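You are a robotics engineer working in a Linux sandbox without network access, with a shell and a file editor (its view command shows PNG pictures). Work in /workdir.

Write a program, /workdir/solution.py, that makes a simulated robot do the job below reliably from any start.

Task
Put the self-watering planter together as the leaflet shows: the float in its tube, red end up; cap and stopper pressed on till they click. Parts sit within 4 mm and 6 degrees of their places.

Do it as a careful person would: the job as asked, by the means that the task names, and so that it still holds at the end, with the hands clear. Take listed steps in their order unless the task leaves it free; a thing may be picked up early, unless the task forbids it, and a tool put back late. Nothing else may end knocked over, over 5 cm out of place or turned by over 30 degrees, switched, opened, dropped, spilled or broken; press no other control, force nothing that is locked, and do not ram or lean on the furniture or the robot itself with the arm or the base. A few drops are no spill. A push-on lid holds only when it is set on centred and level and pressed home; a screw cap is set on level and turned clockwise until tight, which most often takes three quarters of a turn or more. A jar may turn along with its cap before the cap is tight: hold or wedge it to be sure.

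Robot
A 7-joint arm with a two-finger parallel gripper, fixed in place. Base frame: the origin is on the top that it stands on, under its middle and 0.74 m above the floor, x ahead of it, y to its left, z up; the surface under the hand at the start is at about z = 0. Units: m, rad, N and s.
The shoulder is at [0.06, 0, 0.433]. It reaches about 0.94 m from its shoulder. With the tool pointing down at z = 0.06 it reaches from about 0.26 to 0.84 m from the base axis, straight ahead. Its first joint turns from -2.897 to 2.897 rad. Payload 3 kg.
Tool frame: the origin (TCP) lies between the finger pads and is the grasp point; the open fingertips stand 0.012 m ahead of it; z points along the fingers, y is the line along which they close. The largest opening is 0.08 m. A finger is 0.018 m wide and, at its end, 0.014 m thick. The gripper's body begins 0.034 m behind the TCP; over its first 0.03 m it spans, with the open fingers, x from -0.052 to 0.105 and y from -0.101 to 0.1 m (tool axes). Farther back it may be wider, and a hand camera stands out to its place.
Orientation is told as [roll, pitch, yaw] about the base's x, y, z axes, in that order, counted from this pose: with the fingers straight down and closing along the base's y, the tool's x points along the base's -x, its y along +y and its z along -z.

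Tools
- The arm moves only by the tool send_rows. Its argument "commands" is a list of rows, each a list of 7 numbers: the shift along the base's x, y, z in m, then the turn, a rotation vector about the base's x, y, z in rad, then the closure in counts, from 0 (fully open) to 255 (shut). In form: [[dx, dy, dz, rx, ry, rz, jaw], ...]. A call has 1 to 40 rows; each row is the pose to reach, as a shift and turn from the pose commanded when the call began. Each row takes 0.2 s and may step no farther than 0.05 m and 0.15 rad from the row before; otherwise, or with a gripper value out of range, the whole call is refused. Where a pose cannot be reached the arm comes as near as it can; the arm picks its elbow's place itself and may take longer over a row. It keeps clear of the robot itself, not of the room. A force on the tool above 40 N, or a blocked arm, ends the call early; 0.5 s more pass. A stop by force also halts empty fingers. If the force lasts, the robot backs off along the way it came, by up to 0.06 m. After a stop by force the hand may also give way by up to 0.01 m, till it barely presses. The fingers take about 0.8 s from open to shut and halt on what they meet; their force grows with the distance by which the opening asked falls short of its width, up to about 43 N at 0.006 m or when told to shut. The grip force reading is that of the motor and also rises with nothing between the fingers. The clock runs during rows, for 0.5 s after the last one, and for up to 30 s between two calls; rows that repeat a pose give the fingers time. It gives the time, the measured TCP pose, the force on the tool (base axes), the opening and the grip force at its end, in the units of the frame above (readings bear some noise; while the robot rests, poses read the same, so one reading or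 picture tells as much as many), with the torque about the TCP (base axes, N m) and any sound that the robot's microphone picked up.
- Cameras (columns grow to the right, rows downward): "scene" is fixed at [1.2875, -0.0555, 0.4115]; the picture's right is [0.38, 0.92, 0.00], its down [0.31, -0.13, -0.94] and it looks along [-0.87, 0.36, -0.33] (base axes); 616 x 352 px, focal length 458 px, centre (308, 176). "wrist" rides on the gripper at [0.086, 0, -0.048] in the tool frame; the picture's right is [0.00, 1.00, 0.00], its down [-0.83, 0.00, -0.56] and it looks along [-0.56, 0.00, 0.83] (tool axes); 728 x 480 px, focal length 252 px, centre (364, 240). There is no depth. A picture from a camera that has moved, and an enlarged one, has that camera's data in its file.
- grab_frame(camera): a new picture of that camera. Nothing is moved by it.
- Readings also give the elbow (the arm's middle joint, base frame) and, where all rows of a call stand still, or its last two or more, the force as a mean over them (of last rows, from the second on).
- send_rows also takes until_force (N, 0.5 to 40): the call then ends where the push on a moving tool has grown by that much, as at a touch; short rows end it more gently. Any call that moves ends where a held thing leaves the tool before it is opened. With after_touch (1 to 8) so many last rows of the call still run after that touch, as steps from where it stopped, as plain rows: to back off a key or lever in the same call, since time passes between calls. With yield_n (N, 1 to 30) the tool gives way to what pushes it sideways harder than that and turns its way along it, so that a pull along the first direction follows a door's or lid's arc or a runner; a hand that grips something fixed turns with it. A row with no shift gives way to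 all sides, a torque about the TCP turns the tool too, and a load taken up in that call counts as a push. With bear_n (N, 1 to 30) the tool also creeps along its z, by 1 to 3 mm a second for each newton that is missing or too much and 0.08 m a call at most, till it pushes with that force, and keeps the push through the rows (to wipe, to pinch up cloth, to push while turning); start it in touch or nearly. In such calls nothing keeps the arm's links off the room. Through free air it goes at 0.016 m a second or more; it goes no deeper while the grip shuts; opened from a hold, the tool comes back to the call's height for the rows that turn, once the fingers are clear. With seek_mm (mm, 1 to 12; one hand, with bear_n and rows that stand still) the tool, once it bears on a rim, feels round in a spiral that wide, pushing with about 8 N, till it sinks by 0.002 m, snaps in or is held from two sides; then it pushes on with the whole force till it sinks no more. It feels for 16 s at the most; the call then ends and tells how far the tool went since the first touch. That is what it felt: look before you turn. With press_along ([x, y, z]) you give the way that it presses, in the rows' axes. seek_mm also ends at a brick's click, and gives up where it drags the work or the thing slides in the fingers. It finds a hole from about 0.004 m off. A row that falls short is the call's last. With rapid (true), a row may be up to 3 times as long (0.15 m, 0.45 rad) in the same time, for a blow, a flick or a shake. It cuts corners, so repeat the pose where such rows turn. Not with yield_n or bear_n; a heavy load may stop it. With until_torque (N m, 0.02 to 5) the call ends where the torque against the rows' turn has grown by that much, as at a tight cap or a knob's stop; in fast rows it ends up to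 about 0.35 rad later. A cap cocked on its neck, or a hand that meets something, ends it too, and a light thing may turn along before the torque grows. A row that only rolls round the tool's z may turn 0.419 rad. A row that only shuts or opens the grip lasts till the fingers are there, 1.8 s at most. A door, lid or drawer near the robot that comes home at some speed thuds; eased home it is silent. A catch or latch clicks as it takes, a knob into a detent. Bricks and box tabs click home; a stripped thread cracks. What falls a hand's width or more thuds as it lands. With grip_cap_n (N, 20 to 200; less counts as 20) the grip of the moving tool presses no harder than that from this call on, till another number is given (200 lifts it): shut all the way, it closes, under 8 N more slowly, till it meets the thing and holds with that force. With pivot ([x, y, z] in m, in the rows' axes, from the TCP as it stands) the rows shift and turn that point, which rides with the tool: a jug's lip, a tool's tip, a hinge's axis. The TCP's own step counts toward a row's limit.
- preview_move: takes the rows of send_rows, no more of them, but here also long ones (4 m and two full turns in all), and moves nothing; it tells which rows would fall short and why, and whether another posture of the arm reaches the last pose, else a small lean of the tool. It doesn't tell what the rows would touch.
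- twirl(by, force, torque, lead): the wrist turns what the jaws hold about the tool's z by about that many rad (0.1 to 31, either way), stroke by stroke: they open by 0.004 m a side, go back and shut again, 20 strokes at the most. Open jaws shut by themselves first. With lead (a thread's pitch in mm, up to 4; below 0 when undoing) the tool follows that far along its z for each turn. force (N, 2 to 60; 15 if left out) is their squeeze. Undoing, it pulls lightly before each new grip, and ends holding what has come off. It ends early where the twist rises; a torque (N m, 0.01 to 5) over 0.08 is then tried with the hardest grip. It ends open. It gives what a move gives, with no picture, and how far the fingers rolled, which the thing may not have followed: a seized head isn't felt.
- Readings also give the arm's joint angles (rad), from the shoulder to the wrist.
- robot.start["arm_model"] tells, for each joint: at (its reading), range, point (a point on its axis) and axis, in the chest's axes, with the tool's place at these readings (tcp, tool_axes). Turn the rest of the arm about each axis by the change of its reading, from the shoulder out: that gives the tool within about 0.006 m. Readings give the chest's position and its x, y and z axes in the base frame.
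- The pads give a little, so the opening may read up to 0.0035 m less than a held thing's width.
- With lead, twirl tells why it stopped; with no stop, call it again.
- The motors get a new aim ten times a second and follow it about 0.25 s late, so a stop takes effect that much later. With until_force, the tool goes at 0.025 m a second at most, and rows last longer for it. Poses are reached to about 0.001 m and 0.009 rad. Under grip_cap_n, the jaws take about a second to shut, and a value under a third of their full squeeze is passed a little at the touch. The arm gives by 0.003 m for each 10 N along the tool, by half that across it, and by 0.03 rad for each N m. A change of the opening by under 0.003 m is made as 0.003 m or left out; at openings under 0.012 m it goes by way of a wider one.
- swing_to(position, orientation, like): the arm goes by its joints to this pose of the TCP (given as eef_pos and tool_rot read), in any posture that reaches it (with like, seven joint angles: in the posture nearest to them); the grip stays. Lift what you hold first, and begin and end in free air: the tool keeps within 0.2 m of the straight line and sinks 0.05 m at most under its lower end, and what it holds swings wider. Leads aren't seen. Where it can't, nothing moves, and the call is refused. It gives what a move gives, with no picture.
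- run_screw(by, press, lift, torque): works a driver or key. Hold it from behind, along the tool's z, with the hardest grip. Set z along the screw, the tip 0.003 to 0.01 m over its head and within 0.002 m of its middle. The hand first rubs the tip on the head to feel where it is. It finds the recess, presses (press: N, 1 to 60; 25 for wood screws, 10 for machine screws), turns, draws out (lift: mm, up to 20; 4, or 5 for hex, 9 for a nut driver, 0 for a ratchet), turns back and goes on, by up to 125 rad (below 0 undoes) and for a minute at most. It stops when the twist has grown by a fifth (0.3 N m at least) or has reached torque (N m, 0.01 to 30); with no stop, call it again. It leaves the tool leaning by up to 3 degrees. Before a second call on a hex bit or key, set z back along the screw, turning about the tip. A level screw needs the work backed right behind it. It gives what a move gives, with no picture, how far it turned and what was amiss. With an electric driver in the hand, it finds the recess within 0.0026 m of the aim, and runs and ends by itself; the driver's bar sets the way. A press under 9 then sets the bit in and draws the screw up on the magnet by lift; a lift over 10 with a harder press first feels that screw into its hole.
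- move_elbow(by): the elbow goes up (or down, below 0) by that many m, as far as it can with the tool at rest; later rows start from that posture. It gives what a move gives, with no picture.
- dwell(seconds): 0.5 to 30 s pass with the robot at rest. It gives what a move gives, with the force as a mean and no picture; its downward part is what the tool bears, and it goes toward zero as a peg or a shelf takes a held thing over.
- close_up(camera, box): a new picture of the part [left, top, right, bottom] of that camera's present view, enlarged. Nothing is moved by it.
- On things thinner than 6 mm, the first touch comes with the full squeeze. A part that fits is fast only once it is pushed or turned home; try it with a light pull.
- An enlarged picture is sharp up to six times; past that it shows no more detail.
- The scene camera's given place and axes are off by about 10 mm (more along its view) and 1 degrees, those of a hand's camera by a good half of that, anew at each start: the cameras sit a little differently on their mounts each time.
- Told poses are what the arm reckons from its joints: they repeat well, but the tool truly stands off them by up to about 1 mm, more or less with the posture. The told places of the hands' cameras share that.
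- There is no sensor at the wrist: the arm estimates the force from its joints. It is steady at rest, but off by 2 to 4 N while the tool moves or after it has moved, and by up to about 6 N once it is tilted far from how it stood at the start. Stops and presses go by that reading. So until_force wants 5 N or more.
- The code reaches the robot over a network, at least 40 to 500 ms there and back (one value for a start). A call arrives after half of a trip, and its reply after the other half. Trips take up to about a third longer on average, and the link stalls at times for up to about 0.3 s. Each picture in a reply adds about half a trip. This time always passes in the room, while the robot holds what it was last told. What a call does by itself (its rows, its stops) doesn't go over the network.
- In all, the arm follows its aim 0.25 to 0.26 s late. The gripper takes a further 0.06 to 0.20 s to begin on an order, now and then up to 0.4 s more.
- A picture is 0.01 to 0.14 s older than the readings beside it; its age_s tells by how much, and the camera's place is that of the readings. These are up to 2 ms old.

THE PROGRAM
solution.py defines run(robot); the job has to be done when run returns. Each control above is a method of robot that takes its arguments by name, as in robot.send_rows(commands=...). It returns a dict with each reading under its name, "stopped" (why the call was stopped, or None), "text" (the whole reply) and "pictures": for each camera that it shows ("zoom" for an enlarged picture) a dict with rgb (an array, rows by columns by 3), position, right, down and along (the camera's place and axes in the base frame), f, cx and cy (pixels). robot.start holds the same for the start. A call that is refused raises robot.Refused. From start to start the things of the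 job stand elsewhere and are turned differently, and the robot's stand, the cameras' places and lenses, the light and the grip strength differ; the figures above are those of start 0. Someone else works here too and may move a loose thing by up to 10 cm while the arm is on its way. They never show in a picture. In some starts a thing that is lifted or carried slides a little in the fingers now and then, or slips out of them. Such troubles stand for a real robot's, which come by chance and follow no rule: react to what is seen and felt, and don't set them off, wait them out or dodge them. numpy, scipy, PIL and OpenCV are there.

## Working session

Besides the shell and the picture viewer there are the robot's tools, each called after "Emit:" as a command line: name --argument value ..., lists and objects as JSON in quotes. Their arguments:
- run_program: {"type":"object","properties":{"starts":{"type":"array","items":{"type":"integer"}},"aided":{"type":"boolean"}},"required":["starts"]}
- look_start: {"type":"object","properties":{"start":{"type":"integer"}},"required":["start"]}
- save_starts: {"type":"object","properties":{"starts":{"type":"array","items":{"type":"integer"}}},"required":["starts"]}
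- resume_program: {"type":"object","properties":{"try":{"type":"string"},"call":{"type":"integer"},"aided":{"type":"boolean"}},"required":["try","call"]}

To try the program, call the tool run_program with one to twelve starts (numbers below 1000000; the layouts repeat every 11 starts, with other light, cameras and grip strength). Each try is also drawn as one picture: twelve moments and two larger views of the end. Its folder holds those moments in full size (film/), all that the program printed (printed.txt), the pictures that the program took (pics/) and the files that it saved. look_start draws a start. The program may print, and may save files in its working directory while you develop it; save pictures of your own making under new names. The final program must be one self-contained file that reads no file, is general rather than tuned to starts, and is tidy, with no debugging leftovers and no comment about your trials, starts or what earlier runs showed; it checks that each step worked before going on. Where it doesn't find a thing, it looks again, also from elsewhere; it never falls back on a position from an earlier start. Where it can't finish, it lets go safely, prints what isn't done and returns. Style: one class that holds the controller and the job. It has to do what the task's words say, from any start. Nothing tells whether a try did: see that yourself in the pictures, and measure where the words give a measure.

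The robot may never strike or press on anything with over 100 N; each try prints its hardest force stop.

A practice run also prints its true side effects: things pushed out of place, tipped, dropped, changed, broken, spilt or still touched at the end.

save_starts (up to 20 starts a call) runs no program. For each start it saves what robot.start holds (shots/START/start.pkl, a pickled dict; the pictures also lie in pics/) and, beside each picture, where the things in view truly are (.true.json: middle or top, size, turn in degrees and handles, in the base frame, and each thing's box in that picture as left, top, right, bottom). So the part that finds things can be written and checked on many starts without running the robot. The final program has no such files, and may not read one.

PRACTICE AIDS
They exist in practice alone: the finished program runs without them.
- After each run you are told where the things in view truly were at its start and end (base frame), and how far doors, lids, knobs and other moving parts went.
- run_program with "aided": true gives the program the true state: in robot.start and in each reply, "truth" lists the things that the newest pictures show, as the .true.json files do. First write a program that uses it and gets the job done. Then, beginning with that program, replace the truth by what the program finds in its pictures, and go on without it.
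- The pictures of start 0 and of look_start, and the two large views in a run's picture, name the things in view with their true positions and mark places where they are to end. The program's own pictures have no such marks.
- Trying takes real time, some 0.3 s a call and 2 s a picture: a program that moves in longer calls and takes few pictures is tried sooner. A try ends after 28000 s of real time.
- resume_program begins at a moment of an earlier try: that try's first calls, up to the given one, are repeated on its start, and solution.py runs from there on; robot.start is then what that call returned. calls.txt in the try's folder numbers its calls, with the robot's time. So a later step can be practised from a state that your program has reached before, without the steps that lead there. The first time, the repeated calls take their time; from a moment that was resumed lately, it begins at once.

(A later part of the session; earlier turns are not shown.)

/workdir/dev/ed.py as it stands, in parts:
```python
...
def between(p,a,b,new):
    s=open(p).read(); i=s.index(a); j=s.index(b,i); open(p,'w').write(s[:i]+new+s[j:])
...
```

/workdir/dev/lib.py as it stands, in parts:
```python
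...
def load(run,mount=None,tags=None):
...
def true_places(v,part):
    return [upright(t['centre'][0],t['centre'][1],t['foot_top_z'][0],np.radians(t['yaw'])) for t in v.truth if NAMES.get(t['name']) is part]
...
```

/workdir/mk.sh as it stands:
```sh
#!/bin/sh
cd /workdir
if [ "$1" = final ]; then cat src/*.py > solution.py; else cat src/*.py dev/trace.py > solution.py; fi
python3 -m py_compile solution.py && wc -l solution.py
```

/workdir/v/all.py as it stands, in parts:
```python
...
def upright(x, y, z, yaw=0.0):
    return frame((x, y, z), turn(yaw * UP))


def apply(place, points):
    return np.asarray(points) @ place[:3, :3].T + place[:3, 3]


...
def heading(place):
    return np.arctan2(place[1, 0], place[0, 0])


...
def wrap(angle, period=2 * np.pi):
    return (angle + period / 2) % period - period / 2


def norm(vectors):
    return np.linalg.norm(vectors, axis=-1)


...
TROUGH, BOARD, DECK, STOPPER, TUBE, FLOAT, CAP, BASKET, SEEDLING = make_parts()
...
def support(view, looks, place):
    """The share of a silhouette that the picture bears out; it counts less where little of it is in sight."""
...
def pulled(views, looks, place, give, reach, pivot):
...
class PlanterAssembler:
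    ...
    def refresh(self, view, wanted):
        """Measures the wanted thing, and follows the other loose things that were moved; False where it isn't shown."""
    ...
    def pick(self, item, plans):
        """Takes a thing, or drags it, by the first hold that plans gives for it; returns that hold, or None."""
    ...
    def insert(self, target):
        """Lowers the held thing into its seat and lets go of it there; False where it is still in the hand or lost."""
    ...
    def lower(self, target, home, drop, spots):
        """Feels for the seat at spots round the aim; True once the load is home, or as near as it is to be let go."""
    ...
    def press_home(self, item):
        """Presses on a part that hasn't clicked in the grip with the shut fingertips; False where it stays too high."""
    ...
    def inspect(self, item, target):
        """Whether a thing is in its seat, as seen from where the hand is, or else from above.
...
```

Emit:
run_program --starts '[275,276,277,278,279,280,281,282,283,284,285]' --aided false

```text
start 275: the program ran to its end; ended at 594 s after 209 calls; force stops 0; side effects: none; picture: runs/075_start275/film.png
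truly, at the start (base frame, m): planter trough middle [0.443, 0.282, 0.035], turned 2.0 degrees; planter deck middle [0.131, 0.299, 0.012], turned 24.0 degrees; gauge tube middle [0.645, 0.235, 0.061], turned 0.0 degrees; gauge float middle [0.705, 0.235, 0.053], turned 0.0 degrees; net basket middle [0.635, 0.315, 0.032], turned 0.0 degrees; seedling plug middle [0.775, 0.315, 0.056], turned 0.0 degrees; net basket middle [0.707, 0.315, 0.032], turned 0.0 degrees; seedling plug middle [0.838, 0.315, 0.056], turned 0.0 degrees; filler stopper middle [0.835, 0.235, 0.021], turned 0.0 degrees; gauge cap middle [0.77, 0.235, 0.016], turned 0.0 degrees; yellow t-shirt middle [0.526, 0.508, 0.032], its own corners (two of the hem, then the upper outer ends) [[0.53, 0.429, 0.001], [0.522, 0.501, 0.001], [0.624, 0.557, 0.001], [0.449, 0.453, 0.001]], the middle of its top edge [0.548, 0.592, 0.005], 20% lying open; planter leaflet middle [0.144, 0.54, 0.133], turned 5.0 degrees; seedling board middle [0.735, 0.28, 0.018], turned 0.0 degrees
truly, at the end (base frame, m): planter trough middle [0.444, 0.282, 0.035], turned 2.0 degrees; planter deck middle [0.443, 0.282, 0.07], turned 2.0 degrees; gauge tube middle [0.551, 0.286, 0.062], turned 1.0 degrees; gauge float middle [0.552, 0.286, 0.058], turned 1.0 degrees; net basket middle [0.498, 0.283, 0.051], turned -29.0 degrees; seedling plug middle [0.498, 0.284, 0.079], turned 1.0 degrees; net basket middle [0.386, 0.281, 0.051], turned -14.0 degrees; seedling plug middle [0.386, 0.28, 0.079], turned 2.0 degrees; filler stopper middle [0.443, 0.282, 0.084], turned -13.0 degrees; gauge cap middle [0.551, 0.286, 0.111], turned 10.0 degrees; yellow t-shirt middle [0.526, 0.508, 0.032], its own corners (two of the hem, then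 the upper outer ends) [[0.53, 0.429, 0.001], [0.522, 0.501, 0.001], [0.624, 0.557, 0.001], [0.449, 0.453, 0.001]], the middle of its top edge [0.548, 0.592, 0.005], 20% lying open; seedling board middle [0.735, 0.28, 0.018], turned 0.0 degrees

start 276: the program ran to its end; ended at 746 s after 296 calls; force stops 0; side effects: none; picture: runs/075_start276/film.png
truly, at the start (base frame, m): planter trough middle [0.312, 0.268, 0.035], turned 1.0 degrees; planter deck middle [0.007, 0.296, 0.012], turned 24.0 degrees; gauge tube middle [0.545, 0.235, 0.061], turned 0.0 degrees; gauge float middle [0.605, 0.235, 0.053], turned 0.0 degrees; net basket middle [0.535, 0.315, 0.032], turned 0.0 degrees; seedling plug middle [0.675, 0.315, 0.056], turned 0.0 degrees; net basket middle [0.607, 0.315, 0.032], turned 0.0 degrees; seedling plug middle [0.738, 0.315, 0.056], turned 0.0 degrees; filler stopper middle [0.735, 0.235, 0.021], turned 0.0 degrees; gauge cap middle [0.67, 0.235, 0.016], turned 0.0 degrees
truly, at the end (base frame, m): planter trough middle [0.312, 0.268, 0.035], turned 1.0 degrees; planter deck middle [0.313, 0.268, 0.07], turned 1.0 degrees; gauge tube middle [0.422, 0.27, 0.062], turned 2.0 degrees; gauge float middle [0.423, 0.269, 0.058], turned -6.0 degrees; net basket middle [0.369, 0.267, 0.051], turned -36.0 degrees; seedling plug middle [0.368, 0.266, 0.079], turned -178.0 degrees; net basket middle [0.257, 0.266, 0.051], turned 84.0 degrees; seedling plug middle [0.258, 0.266, 0.079], turned 2.0 degrees; filler stopper middle [0.313, 0.268, 0.084], turned 1.0 degrees; gauge cap middle [0.422, 0.27, 0.111], turned -40.0 degrees; yellow t-shirt middle [0.426, 0.508, 0.032], its own corners (two of the hem, then the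 upper outer ends) [[0.431, 0.429, 0.001], [0.422, 0.501, 0.001], [0.524, 0.557, 0.001], [0.349, 0.453, 0.001]], the middle of its top edge [0.448, 0.592, 0.005], 20% lying open; seedling board middle [0.635, 0.28, 0.018], turned 0.0 degrees

start 277: the program ran to its end; ended at 552 s after 203 calls; force stops 0; side effects: none; picture: runs/075_start277/film.png
truly, at the start (base frame, m): planter trough middle [0.423, 0.297, 0.035], turned -3.0 degrees; planter deck middle [0.12, 0.291, 0.012], turned -18.0 degrees; gauge tube middle [0.645, 0.235, 0.061], turned 0.0 degrees; gauge float middle [0.705, 0.235, 0.053], turned 0.0 degrees; net basket middle [0.635, 0.315, 0.032], turned 0.0 degrees; seedling plug middle [0.775, 0.315, 0.056], turned 0.0 degrees; net basket middle [0.707, 0.315, 0.032], turned 0.0 degrees; seedling plug middle [0.838, 0.315, 0.056], turned 0.0 degrees; filler stopper middle [0.835, 0.235, 0.021], turned 0.0 degrees; gauge cap middle [0.77, 0.235, 0.016], turned 0.0 degrees
truly, at the end (base frame, m): planter trough middle [0.423, 0.297, 0.035], turned -3.0 degrees; planter deck middle [0.424, 0.297, 0.07], turned -3.0 degrees; gauge tube middle [0.533, 0.291, 0.062], turned -3.0 degrees; gauge float middle [0.533, 0.29, 0.058], turned -28.0 degrees; net basket middle [0.48, 0.294, 0.051], turned -4.0 degrees; seedling plug middle [0.479, 0.293, 0.079], turned -3.0 degrees; net basket middle [0.368, 0.301, 0.051], turned 11.0 degrees; seedling plug middle [0.367, 0.3, 0.079], turned -3.0 degrees; filler stopper middle [0.424, 0.297, 0.084], turned 19.0 degrees; gauge cap middle [0.533, 0.291, 0.111], turned -2.0 degrees; yellow t-shirt middle [0.526, 0.508, 0.032], its own corners (two of the hem, then the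 upper outer ends) [[0.531, 0.429, 0.001], [0.522, 0.501, 0.001], [0.624, 0.557, 0.001], [0.449, 0.453, 0.001]], the middle of its top edge [0.548, 0.592, 0.005], 20% lying open; seedling board middle [0.735, 0.28, 0.018], turned 0.0 degrees; planter leaflet middle [0.165, 0.531, 0.133], turned 6.0 degrees

start 278: the program ran to its end; ended at 614 s after 228 calls; force stops 0; side effects: none; picture: runs/075_start278/film.png
truly, at the start (base frame, m): planter trough middle [0.427, 0.294, 0.035], turned 4.0 degrees; planter deck middle [0.112, 0.265, 0.012], turned -18.0 degrees; gauge tube middle [0.645, 0.235, 0.061], turned 0.0 degrees; gauge float middle [0.705, 0.235, 0.053], turned 0.0 degrees; net basket middle [0.635, 0.315, 0.032], turned 0.0 degrees; seedling plug middle [0.775, 0.315, 0.056], turned 0.0 degrees; net basket middle [0.707, 0.315, 0.032], turned 0.0 degrees; seedling plug middle [0.838, 0.315, 0.056], turned 0.0 degrees; filler stopper middle [0.835, 0.235, 0.021], turned 0.0 degrees; gauge cap middle [0.77, 0.235, 0.016], turned 0.0 degrees; planter leaflet middle [0.195, 0.527, 0.133], turned -2.0 degrees; yellow t-shirt middle [0.526, 0.508, 0.032], its own corners (two of the hem, then the upper outer ends) [[0.531, 0.429, 0.001], [0.522, 0.501, 0.001], [0.624, 0.557, 0.001], [0.449, 0.453, 0.001]], the middle of its top edge [0.548, 0.592, 0.005], 20% lying open
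truly, at the end (base frame, m): planter trough middle [0.427, 0.294, 0.035], turned 4.0 degrees; planter deck middle [0.426, 0.294, 0.07], turned 4.0 degrees; gauge tube middle [0.533, 0.302, 0.062], turned -4.0 degrees; gauge float middle [0.533, 0.303, 0.058], turned 6.0 degrees; net basket middle [0.482, 0.298, 0.051], turned -80.0 degrees; seedling plug middle [0.482, 0.299, 0.079], turned 4.0 degrees; net basket middle [0.37, 0.29, 0.051], turned -12.0 degrees; seedling plug middle [0.37, 0.29, 0.079], turned 3.0 degrees; filler stopper middle [0.426, 0.294, 0.084], turned -11.0 degrees; gauge cap middle [0.533, 0.302, 0.111], turned 21.0 degrees; yellow t-shirt middle [0.526, 0.508, 0.032], its own corners (two of the hem, then the upper outer ends) [[0.531, 0.429, 0.001], [0.522, 0.501, 0.001], [0.624, 0.557, 0.001], [0.449, 0.453, 0.001]], the middle of its top edge [0.548, 0.592, 0.005], 20% lying open; seedling board middle [0.735, 0.28, 0.018], turned 0.0 degrees; planter leaflet middle [0.195, 0.527, 0.133], turned -2.0 degrees

start 279: the program ran to its end; ended at 547 s after 216 calls; force stops 0; side effects: none; picture: runs/075_start279/film.png
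truly, at the start (base frame, m): planter trough middle [0.403, 0.262, 0.035], turned 11.0 degrees; planter deck middle [0.079, 0.27, 0.012], turned 14.0 degrees; gauge tube middle [0.645, 0.235, 0.061], turned 0.0 degrees; gauge float middle [0.705, 0.235, 0.053], turned 0.0 degrees; net basket middle [0.635, 0.315, 0.032], turned 0.0 degrees; seedling plug middle [0.775, 0.315, 0.056], turned 0.0 degrees; net basket middle [0.707, 0.315, 0.032], turned 0.0 degrees; seedling plug middle [0.838, 0.315, 0.056], turned 0.0 degrees; filler stopper middle [0.835, 0.235, 0.021], turned 0.0 degrees; gauge cap middle [0.77, 0.235, 0.016], turned 0.0 degrees; planter leaflet middle [0.111, 0.524, 0.133], turned -2.0 degrees; yellow t-shirt middle [0.526, 0.508, 0.032], its own corners (two of the hem, then the upper outer ends) [[0.53, 0.429, 0.001], [0.522, 0.501, 0.001], [0.624, 0.557, 0.001], [0.449, 0.453, 0.001]], the middle of its top edge [0.548, 0.592, 0.005], 20% lying open
truly, at the end (base frame, m): planter trough middle [0.403, 0.262, 0.035], turned 11.0 degrees; planter deck middle [0.402, 0.262, 0.07], turned 11.0 degrees; gauge tube middle [0.508, 0.282, 0.062], turned -5.0 degrees; gauge float middle [0.508, 0.283, 0.058], turned 5.0 degrees; net basket middle [0.457, 0.273, 0.051], turned 18.0 degrees; seedling plug middle [0.457, 0.273, 0.079], turned 12.0 degrees; net basket middle [0.346, 0.252, 0.051], turned 32.0 degrees; seedling plug middle [0.348, 0.251, 0.079], turned 11.0 degrees; filler stopper middle [0.402, 0.262, 0.084], turned -3.0 degrees; gauge cap middle [0.508, 0.282, 0.111], turned 12.0 degrees; yellow t-shirt middle [0.526, 0.508, 0.032], its own corners (two of the hem, then the upper outer ends) [[0.53, 0.429, 0.001], [0.522, 0.501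, 0.001], [0.624, 0.557, 0.001], [0.449, 0.453, 0.001]], the middle of its top edge [0.548, 0.592, 0.005], 20% lying open; seedling board middle [0.735, 0.28, 0.018], turned 0.0 degrees

start 280: the program ran to its end; ended at 552 s after 218 calls; force stops 0; side effects: none; picture: runs/075_start280/film.png
truly, at the start (base frame, m): planter trough middle [0.408, 0.297, 0.035], turned 3.0 degrees; planter deck middle [0.098, 0.261, 0.012], turned 16.0 degrees; gauge tube middle [0.645, 0.235, 0.061], turned 0.0 degrees; gauge float middle [0.705, 0.235, 0.053], turned 0.0 degrees; net basket middle [0.635, 0.315, 0.032], turned 0.0 degrees; seedling plug middle [0.775, 0.315, 0.056], turned 0.0 degrees; net basket middle [0.707, 0.315, 0.032], turned 0.0 degrees; seedling plug middle [0.838, 0.315, 0.056], turned 0.0 degrees; filler stopper middle [0.835, 0.235, 0.021], turned 0.0 degrees; gauge cap middle [0.77, 0.235, 0.016], turned 0.0 degrees; planter leaflet middle [0.139, 0.53, 0.133], turned 9.0 degrees; yellow t-shirt middle [0.526, 0.508, 0.032], its own corners (two of the hem, then the upper outer ends) [[0.53, 0.429, 0.001], [0.522, 0.501, 0.001], [0.624, 0.557, 0.001], [0.449, 0.453, 0.001]], the middle of its top edge [0.548, 0.592, 0.005], 20% lying open
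truly, at the end (base frame, m): planter trough middle [0.408, 0.297, 0.035], turned 3.0 degrees; planter deck middle [0.409, 0.297, 0.07], turned 3.0 degrees; gauge tube middle [0.518, 0.304, 0.062], turned 4.0 degrees; gauge float middle [0.518, 0.304, 0.058], turned -6.0 degrees; net basket middle [0.466, 0.3, 0.051], turned 10.0 degrees; seedling plug middle [0.466, 0.3, 0.079], turned 3.0 degrees; net basket middle [0.354, 0.294, 0.051], turned 18.0 degrees; seedling plug middle [0.353, 0.293, 0.079], turned 3.0 degrees; filler stopper middle [0.409, 0.297, 0.084], turned -12.0 degrees; gauge cap middle [0.518, 0.304, 0.111], turned 2.0 degrees; yellow t-shirt middle [0.526, 0.508, 0.032], its own corners (two of the hem, then the upper outer ends) [[0.53, 0.429, 0.001], [0.522, 0.501, 0.001], [0.624, 0.557, 0.001], [0.449, 0.453, 0.001]], the middle of its top edge [0.548, 0.592, 0.005], 20% lying open; seedling board middle [0.735, 0.28, 0.018], turned 0.0 degrees; planter leaflet middle [0.139, 0.53, 0.133], turned 9.0 degrees

start 281: the program ran to its end; ended at 531 s after 200 calls; force stops 0; side effects: none; picture: runs/075_start281/film.png
truly, at the start (base frame, m): planter trough middle [0.305, 0.3, 0.035], turned -11.0 degrees; planter deck middle [0.012, 0.276, 0.012], turned 16.0 degrees; gauge tube middle [0.544, 0.229, 0.061], turned 0.0 degrees; gauge float middle [0.604, 0.229, 0.053], turned 0.0 degrees; net basket middle [0.534, 0.309, 0.032], turned 0.0 degrees; seedling plug middle [0.674, 0.31, 0.056], turned 0.0 degrees; net basket middle [0.606, 0.309, 0.032], turned 0.0 degrees; seedling plug middle [0.737, 0.31, 0.056], turned 0.0 degrees; filler stopper middle [0.734, 0.23, 0.021], turned 0.0 degrees; gauge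 cap middle [0.669, 0.23, 0.016], turned 0.0 degrees; seedling board middle [0.634, 0.274, 0.018], turned 0.0 degrees; yellow t-shirt middle [0.426, 0.508, 0.032], its own corners (two of the hem, then the upper outer ends) [[0.431, 0.429, 0.001], [0.422, 0.501, 0.001], [0.524, 0.557, 0.001], [0.349, 0.453, 0.001]], the middle of its top edge [0.448, 0.592, 0.005], 20% lying open; tea towel middle [0.732, 0.505, 0.023], its own corners [[0.594, 0.516, 0.001], [0.739, 0.437, 0.001], [0.84, 0.577, 0.001], [0.701, 0.584, 0.012]], 23% lying open
truly, at the end (base frame, m): planter trough middle [0.305, 0.3, 0.035], turned -11.0 degrees; planter deck middle [0.306, 0.298, 0.07], turned -11.0 degrees; gauge tube middle [0.413, 0.277, 0.062], turned -3.0 degrees; gauge float middle [0.413, 0.277, 0.058], turned -4.0 degrees; net basket middle [0.36, 0.287, 0.051], turned -4.0 degrees; seedling plug middle [0.36, 0.287, 0.079], turned -11.0 degrees; net basket middle [0.25, 0.309, 0.051], turned 4.0 degrees; seedling plug middle [0.25, 0.309, 0.079], turned -12.0 degrees; filler stopper middle [0.306, 0.298, 0.084], turned -4.0 degrees; gauge cap middle [0.413, 0.277, 0.111], turned -3.0 degrees; planter leaflet middle [0.041, 0.533, 0.133], turned 3.0 degrees; yellow t-shirt middle [0.426, 0.508, 0.032], its own corners (two of the hem, then the upper outer ends) [[0.431, 0.429, 0.001], [0.422, 0.501, 0.001], [0.524, 0.557, 0.001], [0.349, 0.453, 0.001]], the middle of its top edge [0.448, 0.592, 0.005], 20% lying open

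start 282: the program ran to its end; ended at 507 s after 215 calls; force stops 0; side effects: none; picture: runs/075_start282/film.png
truly, at the start (base frame, m): planter trough middle [0.305, 0.265, 0.035], turned -13.0 degrees; planter deck middle [0.007, 0.274, 0.012], turned 7.0 degrees; gauge tube middle [0.545, 0.235, 0.061], turned 0.0 degrees; gauge float middle [0.605, 0.235, 0.053], turned 0.0 degrees; net basket middle [0.535, 0.315, 0.032], turned 0.0 degrees; seedling plug middle [0.675, 0.315, 0.056], turned 0.0 degrees; net basket middle [0.607, 0.315, 0.032], turned 0.0 degrees; seedling plug middle [0.738, 0.315, 0.056], turned 0.0 degrees; filler stopper middle [0.735, 0.235, 0.021], turned 0.0 degrees; gauge cap middle [0.67, 0.235, 0.016], turned 0.0 degrees; seedling board middle [0.635, 0.28, 0.018], turned 0.0 degrees
truly, at the end (base frame, m): planter trough middle [0.305, 0.265, 0.035], turned -13.0 degrees; planter deck middle [0.306, 0.265, 0.07], turned -13.0 degrees; gauge tube middle [0.412, 0.241, 0.062], turned 1.0 degrees; gauge float middle [0.411, 0.241, 0.058], turned 1.0 degrees; net basket middle [0.36, 0.253, 0.051], turned -105.0 degrees; seedling plug middle [0.359, 0.254, 0.079], turned -12.0 degrees; net basket middle [0.25, 0.278, 0.051], turned 2.0 degrees; seedling plug middle [0.25, 0.278, 0.079], turned -13.0 degrees; filler stopper middle [0.306, 0.265, 0.084], turned -6.0 degrees; gauge cap middle [0.412, 0.241, 0.111], turned 2.0 degrees; yellow t-shirt middle [0.426, 0.508, 0.032], its own corners (two of the hem, then the upper outer ends) [[0.431, 0.429, 0.001], [0.422, 0.501, 0.001], [0.524, 0.557, 0.001], [0.349, 0.453, 0.001]], the middle of its top edge [0.448, 0.592, 0.005], 20% lying open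; planter leaflet middle [-0.015, 0.529, 0.133], turned -7.0 degrees

start 283: the program ran to its end; ended at 635 s after 263 calls; force stops 0; side effects: none; picture: runs/075_start283/film.png
truly, at the start (base frame, m): planter trough middle [0.016, 0.448, 0.035], turned 28.0 degrees; planter deck middle [-0.226, 0.197, 0.012], turned 66.0 degrees; gauge tube middle [0.219, 0.552, 0.061], turned 45.0 degrees; gauge float middle [0.262, 0.594, 0.053], turned 45.0 degrees; net basket middle [0.155, 0.601, 0.032], turned 45.0 degrees; seedling plug middle [0.254, 0.7, 0.056], turned 45.0 degrees; net basket middle [0.206, 0.652, 0.032], turned 45.0 degrees; seedling plug middle [0.299, 0.745, 0.056], turned 45.0 degrees; filler stopper middle [0.353, 0.686, 0.021], turned 45.0 degrees; gauge cap middle [0.307, 0.64, 0.016], turned 45.0 degrees
truly, at the end (base frame, m): planter trough middle [0.016, 0.448, 0.035], turned 28.0 degrees; planter deck middle [0.016, 0.448, 0.07], turned 28.0 degrees; gauge tube middle [0.112, 0.498, 0.062], turned 44.0 degrees; gauge float middle [0.112, 0.497, 0.058], turned 41.0 degrees; net basket middle [0.065, 0.473, 0.051], turned 28.0 degrees; seedling plug middle [0.065, 0.473, 0.079], turned 28.0 degrees; net basket middle [-0.033, 0.421, 0.051], turned 42.0 degrees; seedling plug middle [-0.033, 0.422, 0.079], turned 29.0 degrees; filler stopper middle [0.016, 0.448, 0.084], turned 36.0 degrees; gauge cap middle [0.112, 0.498, 0.111], turned 43.0 degrees; yellow t-shirt middle [-0.058, 0.66, 0.032], its own corners (two of the hem, then the upper outer ends) [[0.001, 0.608, 0.001], [-0.056, 0.652, 0.001], [-0.024, 0.765, 0.001], [-0.074, 0.567, 0.001]], the middle of its top edge [-0.102, 0.735, 0.005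], 20% lying open; seedling board middle [0.251, 0.647, 0.018], turned 45.0 degrees

start 284: the program ran to its end; ended at 556 s after 214 calls; force stops 0; side effects: none; picture: runs/075_start284/film.png
truly, at the start (base frame, m): planter trough middle [0.408, 0.262, 0.035], turned 8.0 degrees; planter deck middle [0.068, 0.274, 0.012], turned -8.0 degrees; gauge tube middle [0.645, 0.235, 0.061], turned 0.0 degrees; gauge float middle [0.705, 0.235, 0.053], turned 0.0 degrees; net basket middle [0.635, 0.315, 0.032], turned 0.0 degrees; seedling plug middle [0.775, 0.315, 0.056], turned 0.0 degrees; net basket middle [0.707, 0.315, 0.032], turned 0.0 degrees; seedling plug middle [0.838, 0.315, 0.056], turned 0.0 degrees; filler stopper middle [0.835, 0.235, 0.021], turned 0.0 degrees; gauge cap middle [0.77, 0.235, 0.016], turned 0.0 degrees; planter leaflet middle [0.141, 0.538, 0.133], turned -2.0 degrees; yellow t-shirt middle [0.526, 0.508, 0.032], its own corners (two of the hem, then the upper outer ends) [[0.531, 0.429, 0.001], [0.522, 0.501, 0.001], [0.624, 0.557, 0.001], [0.449, 0.453, 0.001]], the middle of its top edge [0.548, 0.592, 0.005], 20% lying open
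truly, at the end (base frame, m): planter trough middle [0.408, 0.262, 0.035], turned 8.0 degrees; planter deck middle [0.408, 0.262, 0.07], turned 8.0 degrees; gauge tube middle [0.514, 0.277, 0.062], turned 1.0 degrees; gauge float middle [0.514, 0.278, 0.058], turned -2.0 degrees; net basket middle [0.464, 0.269, 0.051], turned 8.0 degrees; seedling plug middle [0.464, 0.27, 0.079], turned 9.0 degrees; net basket middle [0.352, 0.254, 0.051], turned 23.0 degrees; seedling plug middle [0.353, 0.253, 0.079], turned 9.0 degrees; filler stopper middle [0.408, 0.262, 0.084], turned -6.0 degrees; gauge cap middle [0.514, 0.277, 0.111], turned 1.0 degrees; yellow t-shirt middle [0.526, 0.508, 0.032], its own corners (two of the hem, then the upper outer ends) [[0.531, 0.429, 0.001], [0.522, 0.501, 0.001], [0.624, 0.557, 0.001], [0.449, 0.453, 0.001]], the middle of its top edge [0.548, 0.592, 0.005], 20% lying open; seedling board middle [0.735, 0.28, 0.018], turned 0.0 degrees
truly, parts that move: brown carton left bottom flap turns from 90 (shut) to 0 (open) degrees: 0 at the start, 0 to 0 on the way, 0 at the end

start 285: the program ran to its end; ended at 503 s after 203 calls; force stops 0; side effects: none; picture: runs/075_start285/film.png
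truly, at the start (base frame, m): planter trough middle [0.428, 0.263, 0.035], turned -5.0 degrees; planter deck middle [0.08, 0.261, 0.012], turned 7.0 degrees; gauge tube middle [0.645, 0.235, 0.061], turned 0.0 degrees; gauge float middle [0.705, 0.235, 0.053], turned 0.0 degrees; net basket middle [0.635, 0.315, 0.032], turned 0.0 degrees; seedling plug middle [0.775, 0.315, 0.056], turned 0.0 degrees; net basket middle [0.707, 0.315, 0.032], turned 0.0 degrees; seedling plug middle [0.838, 0.315, 0.056], turned 0.0 degrees; filler stopper middle [0.835, 0.235, 0.021], turned 0.0 degrees; gauge cap middle [0.77, 0.235, 0.016], turned 0.0 degrees
truly, at the end (base frame, m): planter trough middle [0.428, 0.263, 0.035], turned -5.0 degrees; planter deck middle [0.429, 0.264, 0.07], turned -5.0 degrees; gauge tube middle [0.536, 0.256, 0.062], turned 3.0 degrees; gauge float middle [0.536, 0.255, 0.058], turned 2.0 degrees; net basket middle [0.485, 0.26, 0.051], turned -57.0 degrees; seedling plug middle [0.485, 0.26, 0.079], turned -4.0 degrees; net basket middle [0.372, 0.268, 0.051], turned -19.0 degrees; seedling plug middle [0.371, 0.268, 0.079], turned -4.0 degrees; filler stopper middle [0.429, 0.264, 0.084], turned 18.0 degrees; gauge cap middle [0.536, 0.256, 0.111], turned 2.0 degrees; yellow t-shirt middle [0.526, 0.508, 0.032], its own corners (two of the hem, then the upper outer ends) [[0.531, 0.429, 0.001], [0.522, 0.501, 0.001], [0.624, 0.557, 0.001], [0.449, 0.453, 0.001]], the middle of its top edge [0.548, 0.592, 0.005], 20% lying open; seedling board middle [0.735, 0.28, 0.018], turned 0.0 degrees
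```

```bash
cd /workdir; cp solution.py dev/final_075.py; ls runs/075_start276; cat runs/075*/printed.txt; head -5 runs/075_start276/calls.txt; for d in runs/075*; do echo $d $(grep -c -i "snap\|click" $d/calls.txt) $(grep -c -i "thud" $d/calls.txt) $(grep -c "left the" $d/calls.txt); done
```

```text
calls.txt
film
film.png
pics
printed.txt
solution.py
1 0.8 s send_rows
2 0.9 s grab_frame
3 3.0 s preview_move
4 6.7 s send_rows
5 6.9 s grab_frame
runs/075_start275 0 0 0
runs/075_start276 0 0 0
runs/075_start277 0 0 0
runs/075_start278 0 0 0
runs/075_start279 0 0 0
runs/075_start280 0 0 0
runs/075_start281 0 0 0
runs/075_start282 0 0 0
runs/075_start283 0 0 0
runs/075_start284 0 0 0
runs/075_start285 0 0 0
```

View /workdir/runs/075_start276/film.png

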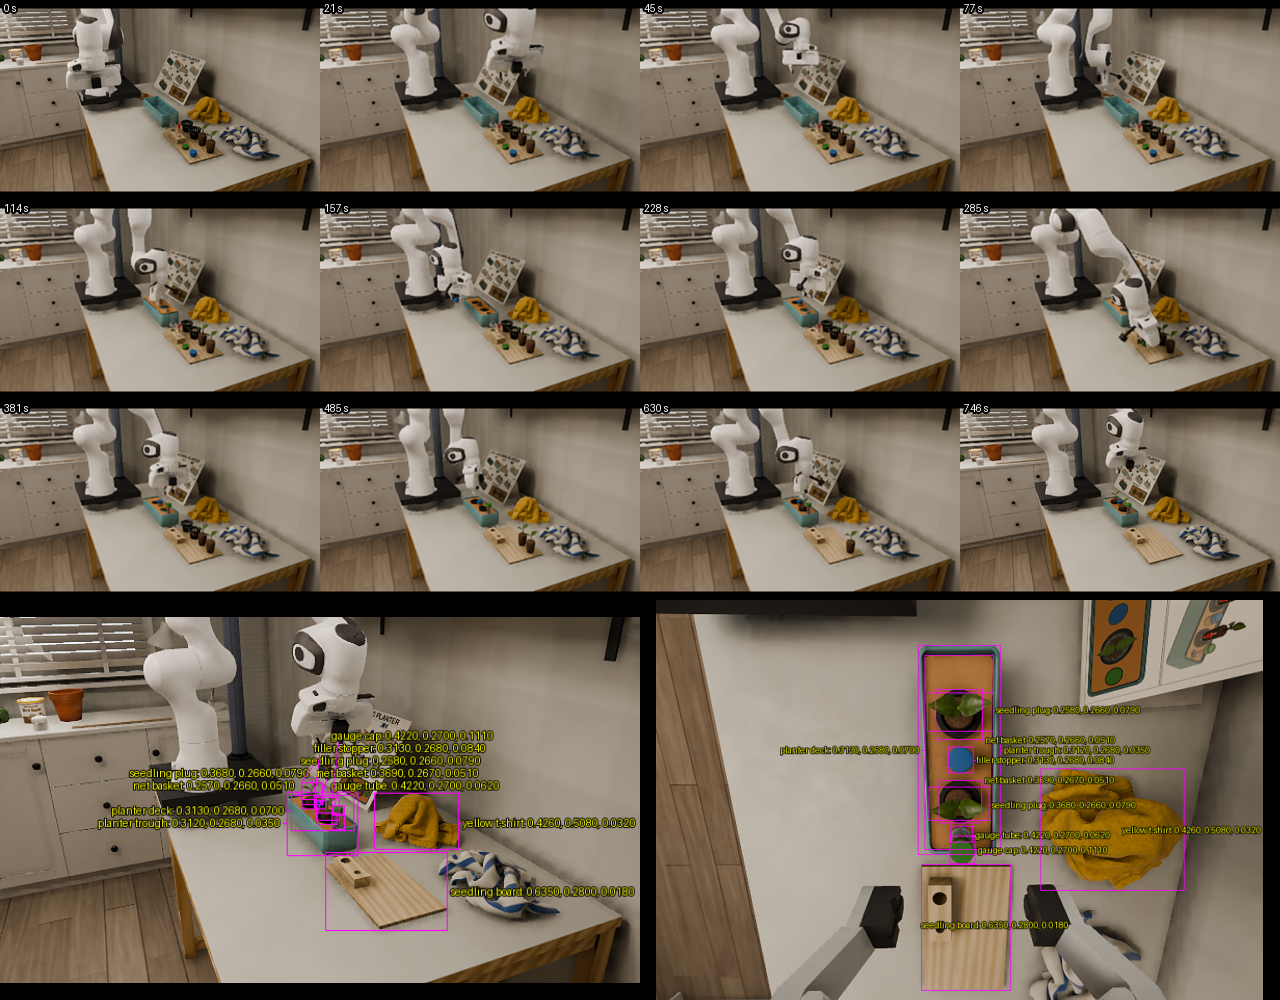

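```bash
cd /workdir/dev; cat > err.py <<'E'
import sys,numpy as np
# start: trough x y yaw | deck | tube | float | basket+ | seed+ yaw | basket- | seed- yaw  (mm)
for line in sys.stdin:
    v=list(map(float,line.split())); n,tx,ty,ta=v[:4]; a=np.radians(ta); c,s=np.cos(a),np.sin(a)
    P=[v[4:6],v[6:8],v[8:10],v[10:12],v[12:14],v[15:17],v[17:19]]; X=[0,108,108,56,56,-56,-56]
    e=[np.hypot(p[0]-tx-c*x,p[1]-ty-s*x) for p,x in zip(P,X)]
    print(int(n),np.round(e,1),'max %.1f'%max(e),'yaw',[(y-ta+90)%180-90 for y in (v[14],v[19])])
E
python3 err.py <<'E'
275 444 282 2 443 282 551 286 552 286 498 283 498 284 1 386 281 386 280 2
276 312 268 1 313 268 422 270 423 269 369 267 368 266 -178 257 266 258 266 2
277 423 297 -3 424 297 533 291 533 290 480 294 479 293 -3 368 301 367 300 -3
278 427 294 4 426 294 533 302 533 303 482 298 482 299 4 370 290 370 290 3
279 403 262 11 402 262 508 282 508 283 457 273 457 273 12 346 252 348 251 11
280 408 297 3 409 297 518 304 518 304 466 300 466 300 3 354 294 353 293 3
281 305 300 -11 306 298 413 277 413 277 360 287 360 287 -11 250 309 250 309 -12
282 305 265 -13 306 265 412 241 411 241 360 253 359 254 -12 250 278 250 278 -13
283 16 448 28 16 448 112 498 112 497 65 473 65 473 28 -33 421 -33 422 29
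284 408 262 8 408 262 514 277 514 278 464 269 464 270 9 352 254 353 253 9
285 428 263 -5 429 264 536 256 536 255 485 260 485 260 -4 372 268 371 268 -4
E
cat > t86.py <<'E'
from lib import *
import re,collections
R=collections.defaultdict(list); flips=0; tot=0
for d in sorted(glob.glob('/workdir/runs/07[034]*')):
    tr=open(d+'/trace.txt').read(); run=os.path.basename(d)
    ins=re.findall(r"inspect #(\d+) .*seedling",tr)
    K={**{c:'refresh' for c in re.findall(r"refresh #(\d+) .*seedling",tr)},**{c:'close' for c in ins[:-2]},**{c:'top' for c in ins[-2:]}}
    V=load(run,tags=['c'+c for c in K])
    for tag,v in V.items():
        k=K[tag[1:]]; looks=SEEDLING if k=='refresh' else SEEDLING.seated
        T=true_places(v,SEEDLING)
        if not T: continue
        p=min(T,key=lambda p:norm(p[:2,3]-(v.tool if k!='top' else v.eye)[:2,3]))
        s=[support(v,looks,pulled([v],looks,p@upright(0,0,0,f),(0.002,0.002,0.0005,0,0,0.1),0.003,upright(*apply(p,looks.middle)))) for f in (0,np.pi)]
        R[k].append(s[0]-s[1])
        if k=='top':
            t=[t for t in v.truth if t['name']=='planter trough'][0]; tot+=1; flips+=abs(wrap(heading(p)-np.radians(t['yaw'])))>2
for k,v in R.items(): print(k,len(v),np.mean(np.array(v)>0),np.sort(v).round(2))
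print(flips,tot)
E
python3 t86.py
```

```text
275 [1.  1.  0.2 2.2 2.  2.2 2. ] max 2.2 yaw [-1.0, 0.0]
276 [1.  2.  3.1 2.2 3.  1.4 2.2] max 3.1 yaw [1.0, 1.0]
277 [1.  2.2 2.5 1.1 1.1 1.4 0.1] max 2.5 yaw [0.0, 0.0]
278 [1.  1.8 2.3 0.9 1.4 1.1 1.1] max 2.3 yaw [0.0, -1.0]
279 [1.  1.2 1.1 1.  1.  2.1 0.3] max 2.1 yaw [1.0, 0.0]
280 [1.  2.5 2.5 2.1 2.1 1.9 1.4] max 2.5 yaw [0.0, 0.0]
281 [2.2 3.1 3.1 2.3 2.3 1.7 1.7] max 3.1 yaw [0.0, -1.0]
282 [1.  1.8 0.8 0.7 1.7 0.6 0.6] max 1.8 yaw [1.0, 0.0]
283 [0.  1.  1.8 1.4 1.4 0.8 0.5] max 1.8 yaw [0.0, 1.0]
284 [0.  0.9 1.4 1.  0.6 0.6 1.3] max 1.4 yaw [1.0, 1.0]
285 [1.4 2.4 1.5 2.2 2.2 0.2 1.2] max 2.4 yaw [1.0, 1.0]Traceback (most recent call last):
  File "/workdir/dev/t86.py", line 10, in <module>
    k=K[tag[1:]]; looks=SEEDLING if k=='refresh' else SEEDLING.seated
      ~^^^^^^^^^
KeyError: '5'
```

```bash
cd /workdir/dev; sed -i "s/^    V=load(run,tags/    if not K: continue\n    V=load(run,tags/" t86.py; python3 t86.py
```

```text
refresh 81 0.8641975308641975 [-0.02 -0.02 -0.01 -0.01 -0.01 -0.01 -0.01 -0.01 -0.   -0.    0.    0.    0.01  0.01  0.01  0.01  0.01  0.01  0.01  0.02  0.02  0.02  0.03  0.04  0.04  0.04  0.04  0.04
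  0.04  0.04  0.04  0.05  0.05  0.06  0.06  0.07  0.07  0.08  0.08  0.09  0.09  0.09  0.1   0.1   0.13  0.13  0.14  0.14  0.15  0.15  0.15  0.16  0.16  0.16  0.16  0.16
  0.17  0.19  0.19  0.2   0.21  0.21  0.22  0.22  0.23  0.24  0.24  0.24  0.25  0.25  0.25  0.26  0.26  0.27  0.28  0.29  0.3   0.3   0.32  0.32  0.33]
close 72 0.8333333333333334 [-0.05 -0.04 -0.04 -0.04 -0.03 -0.03 -0.03 -0.02 -0.02  0.    0.    0.    0.02  0.02  0.02  0.02  0.03  0.04  0.04  0.04  0.05  0.05  0.06  0.06  0.07  0.07  0.07  0.07
  0.08  0.08  0.08  0.08  0.09  0.1   0.11  0.12  0.14  0.14  0.14  0.15  0.16  0.16  0.16  0.16  0.16  0.17  0.18  0.18  0.19  0.19  0.21  0.21  0.21  0.21  0.21  0.22
  0.22  0.22  0.23  0.23  0.23  0.24  0.24  0.25  0.25  0.26  0.26  0.27  0.28  0.28  0.32  0.35]
top 64 0.359375 [-0.11 -0.1  -0.09 -0.09 -0.07 -0.07 -0.06 -0.06 -0.06 -0.06 -0.05 -0.05 -0.05 -0.04 -0.04 -0.04 -0.04 -0.04 -0.04 -0.04 -0.03 -0.03 -0.03 -0.03 -0.03 -0.03 -0.02 -0.02
 -0.02 -0.02 -0.02 -0.02 -0.01 -0.01 -0.01 -0.01 -0.01 -0.01 -0.01 -0.01 -0.01  0.    0.    0.    0.01  0.01  0.01  0.01  0.01  0.01  0.01  0.02  0.02  0.02  0.03  0.03
  0.04  0.04  0.04  0.04  0.04  0.05  0.05  0.09]
3 64
```

```bash
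cd /workdir; ./mk.sh; cat > dev/o.sh <<'E'
#!/bin/sh
# odd events of runs
for r in "$@"; do for d in /workdir/runs/$r*; do echo "== $(basename $d) $(cat $d/printed.txt)"; grep -v "      off" $d/trace.txt | grep -E "^(STEP|DROP|find |find_pl.*False|nudge|survey|drag|insert.*False|lower.*False|between.*False|refresh.*False|pick.*(False|aside)|sight_pl.*False|inspect.*False|press_home.*False)|left the|thud|block" | sed -E 's/np\.float64//g; s/array//g; s/np\.//g; s/ [0-9.]+s / /; s/@\[[^]]*\]//; s/^STEP (#[0-9]+) (...).*/\2\1/; s/^ *(#[0-9]+) .*(left the|thud|block).*/\1 \2/; s/, \(\[[^]]*\]\)\)$//; s/tilt0.0\/0//' | tr -d "'()," | cut -c1-90 | tr '\n' ' ' | sed -E 's/ +/ /g'; echo; done; done
E
chmod +x dev/o.sh; dev/o.sh 074 | cut -c1-400
```

```text
2338 solution.py
== 074_start264 
survey #24 dec#31 refresh #36 False deck err[ 44.6 -44. 0. ] dyaw3.0 find #46 True deck err[ 0.1 -0.3 1.1] dyaw0.4 sto#63 lower #77 False stopper [ 0.1 0.1 27.8] 0 tub#104 flo#121 cap#138 bas#156 bas#173 see#190 see#207 
== 074_start265 
survey #29 dec#36 sto#54 tub#74 flo#91 cap#108 bas#128 bas#145 see#162 see#180 
== 074_start266 
survey #24 dec#31 sto#48 tub#78 flo#95 cap#112 bas#131 bas#148 see#166 see#183 
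== 074_start267 
survey #25 dec#32 sto#49 tub#70 flo#90 cap#107 sight_planter #119 False deck err[ 0.9 -0.5 0. ] dyaw-0.4 sight_planter #125 False deck err[ 0.9 -0.5 0. ] dyaw-0.4 bas#132 bas#149 see#166 see#183 
== 074_start268 
survey #27 dec#34 sto#51 tub#71 flo#91 cap#108 sight_planter #120 False deck err[ 0.2 -0.4 0.7] dyaw-0.2 bas#133 bas#150 see#168 see#186 
== 074_start269 
survey #27 dec#34 sto#52 tub#76 flo#102 cap#123 bas#145 find #164 True basket err[-0.6 -0.4 0. ] bas#180 see#198 see#215 
== 074_start270 
survey #29 dec#36 sto#54 tub#75 flo#92 cap#109 bas#127 bas#144 see#161 see#178 
== 074_start271 
survey #14 dec#21 sto#39 tub#59 flo#76 cap#93 bas#110 bas#127 see#144 nudge #171 True [-0.001 0.001 0. -0.794 0. 0. ] seedling err[-0.8 1.2 0.3] d see#172 
== 074_start272 
survey #23 dec#30 drag #41 deck err[14.4 54.9 -0. ] dyaw7.6 find #52 True deck err[-0.1 -0.3 1. ] dyaw0.4 sto#71 tub#92 flo#109 cap#126 bas#144 bas#161 see#178 see#196 
== 074_start273 
survey #24 dec#31 sto#48 tub#68 flo#88 cap#105 sight_planter #117 False_ deck err[1.6 0.1 0.6] dyaw0.4 sight_planter #123 False deck err[1.6 0.1 0.6] dyaw0.4 bas#129 bas#146 see#163 see#181 
== 074_start274 
survey #24 dec#31 sto#48 tub#68 flo#85 cap#102 bas#120 bas#137 see#154 see#171 
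```

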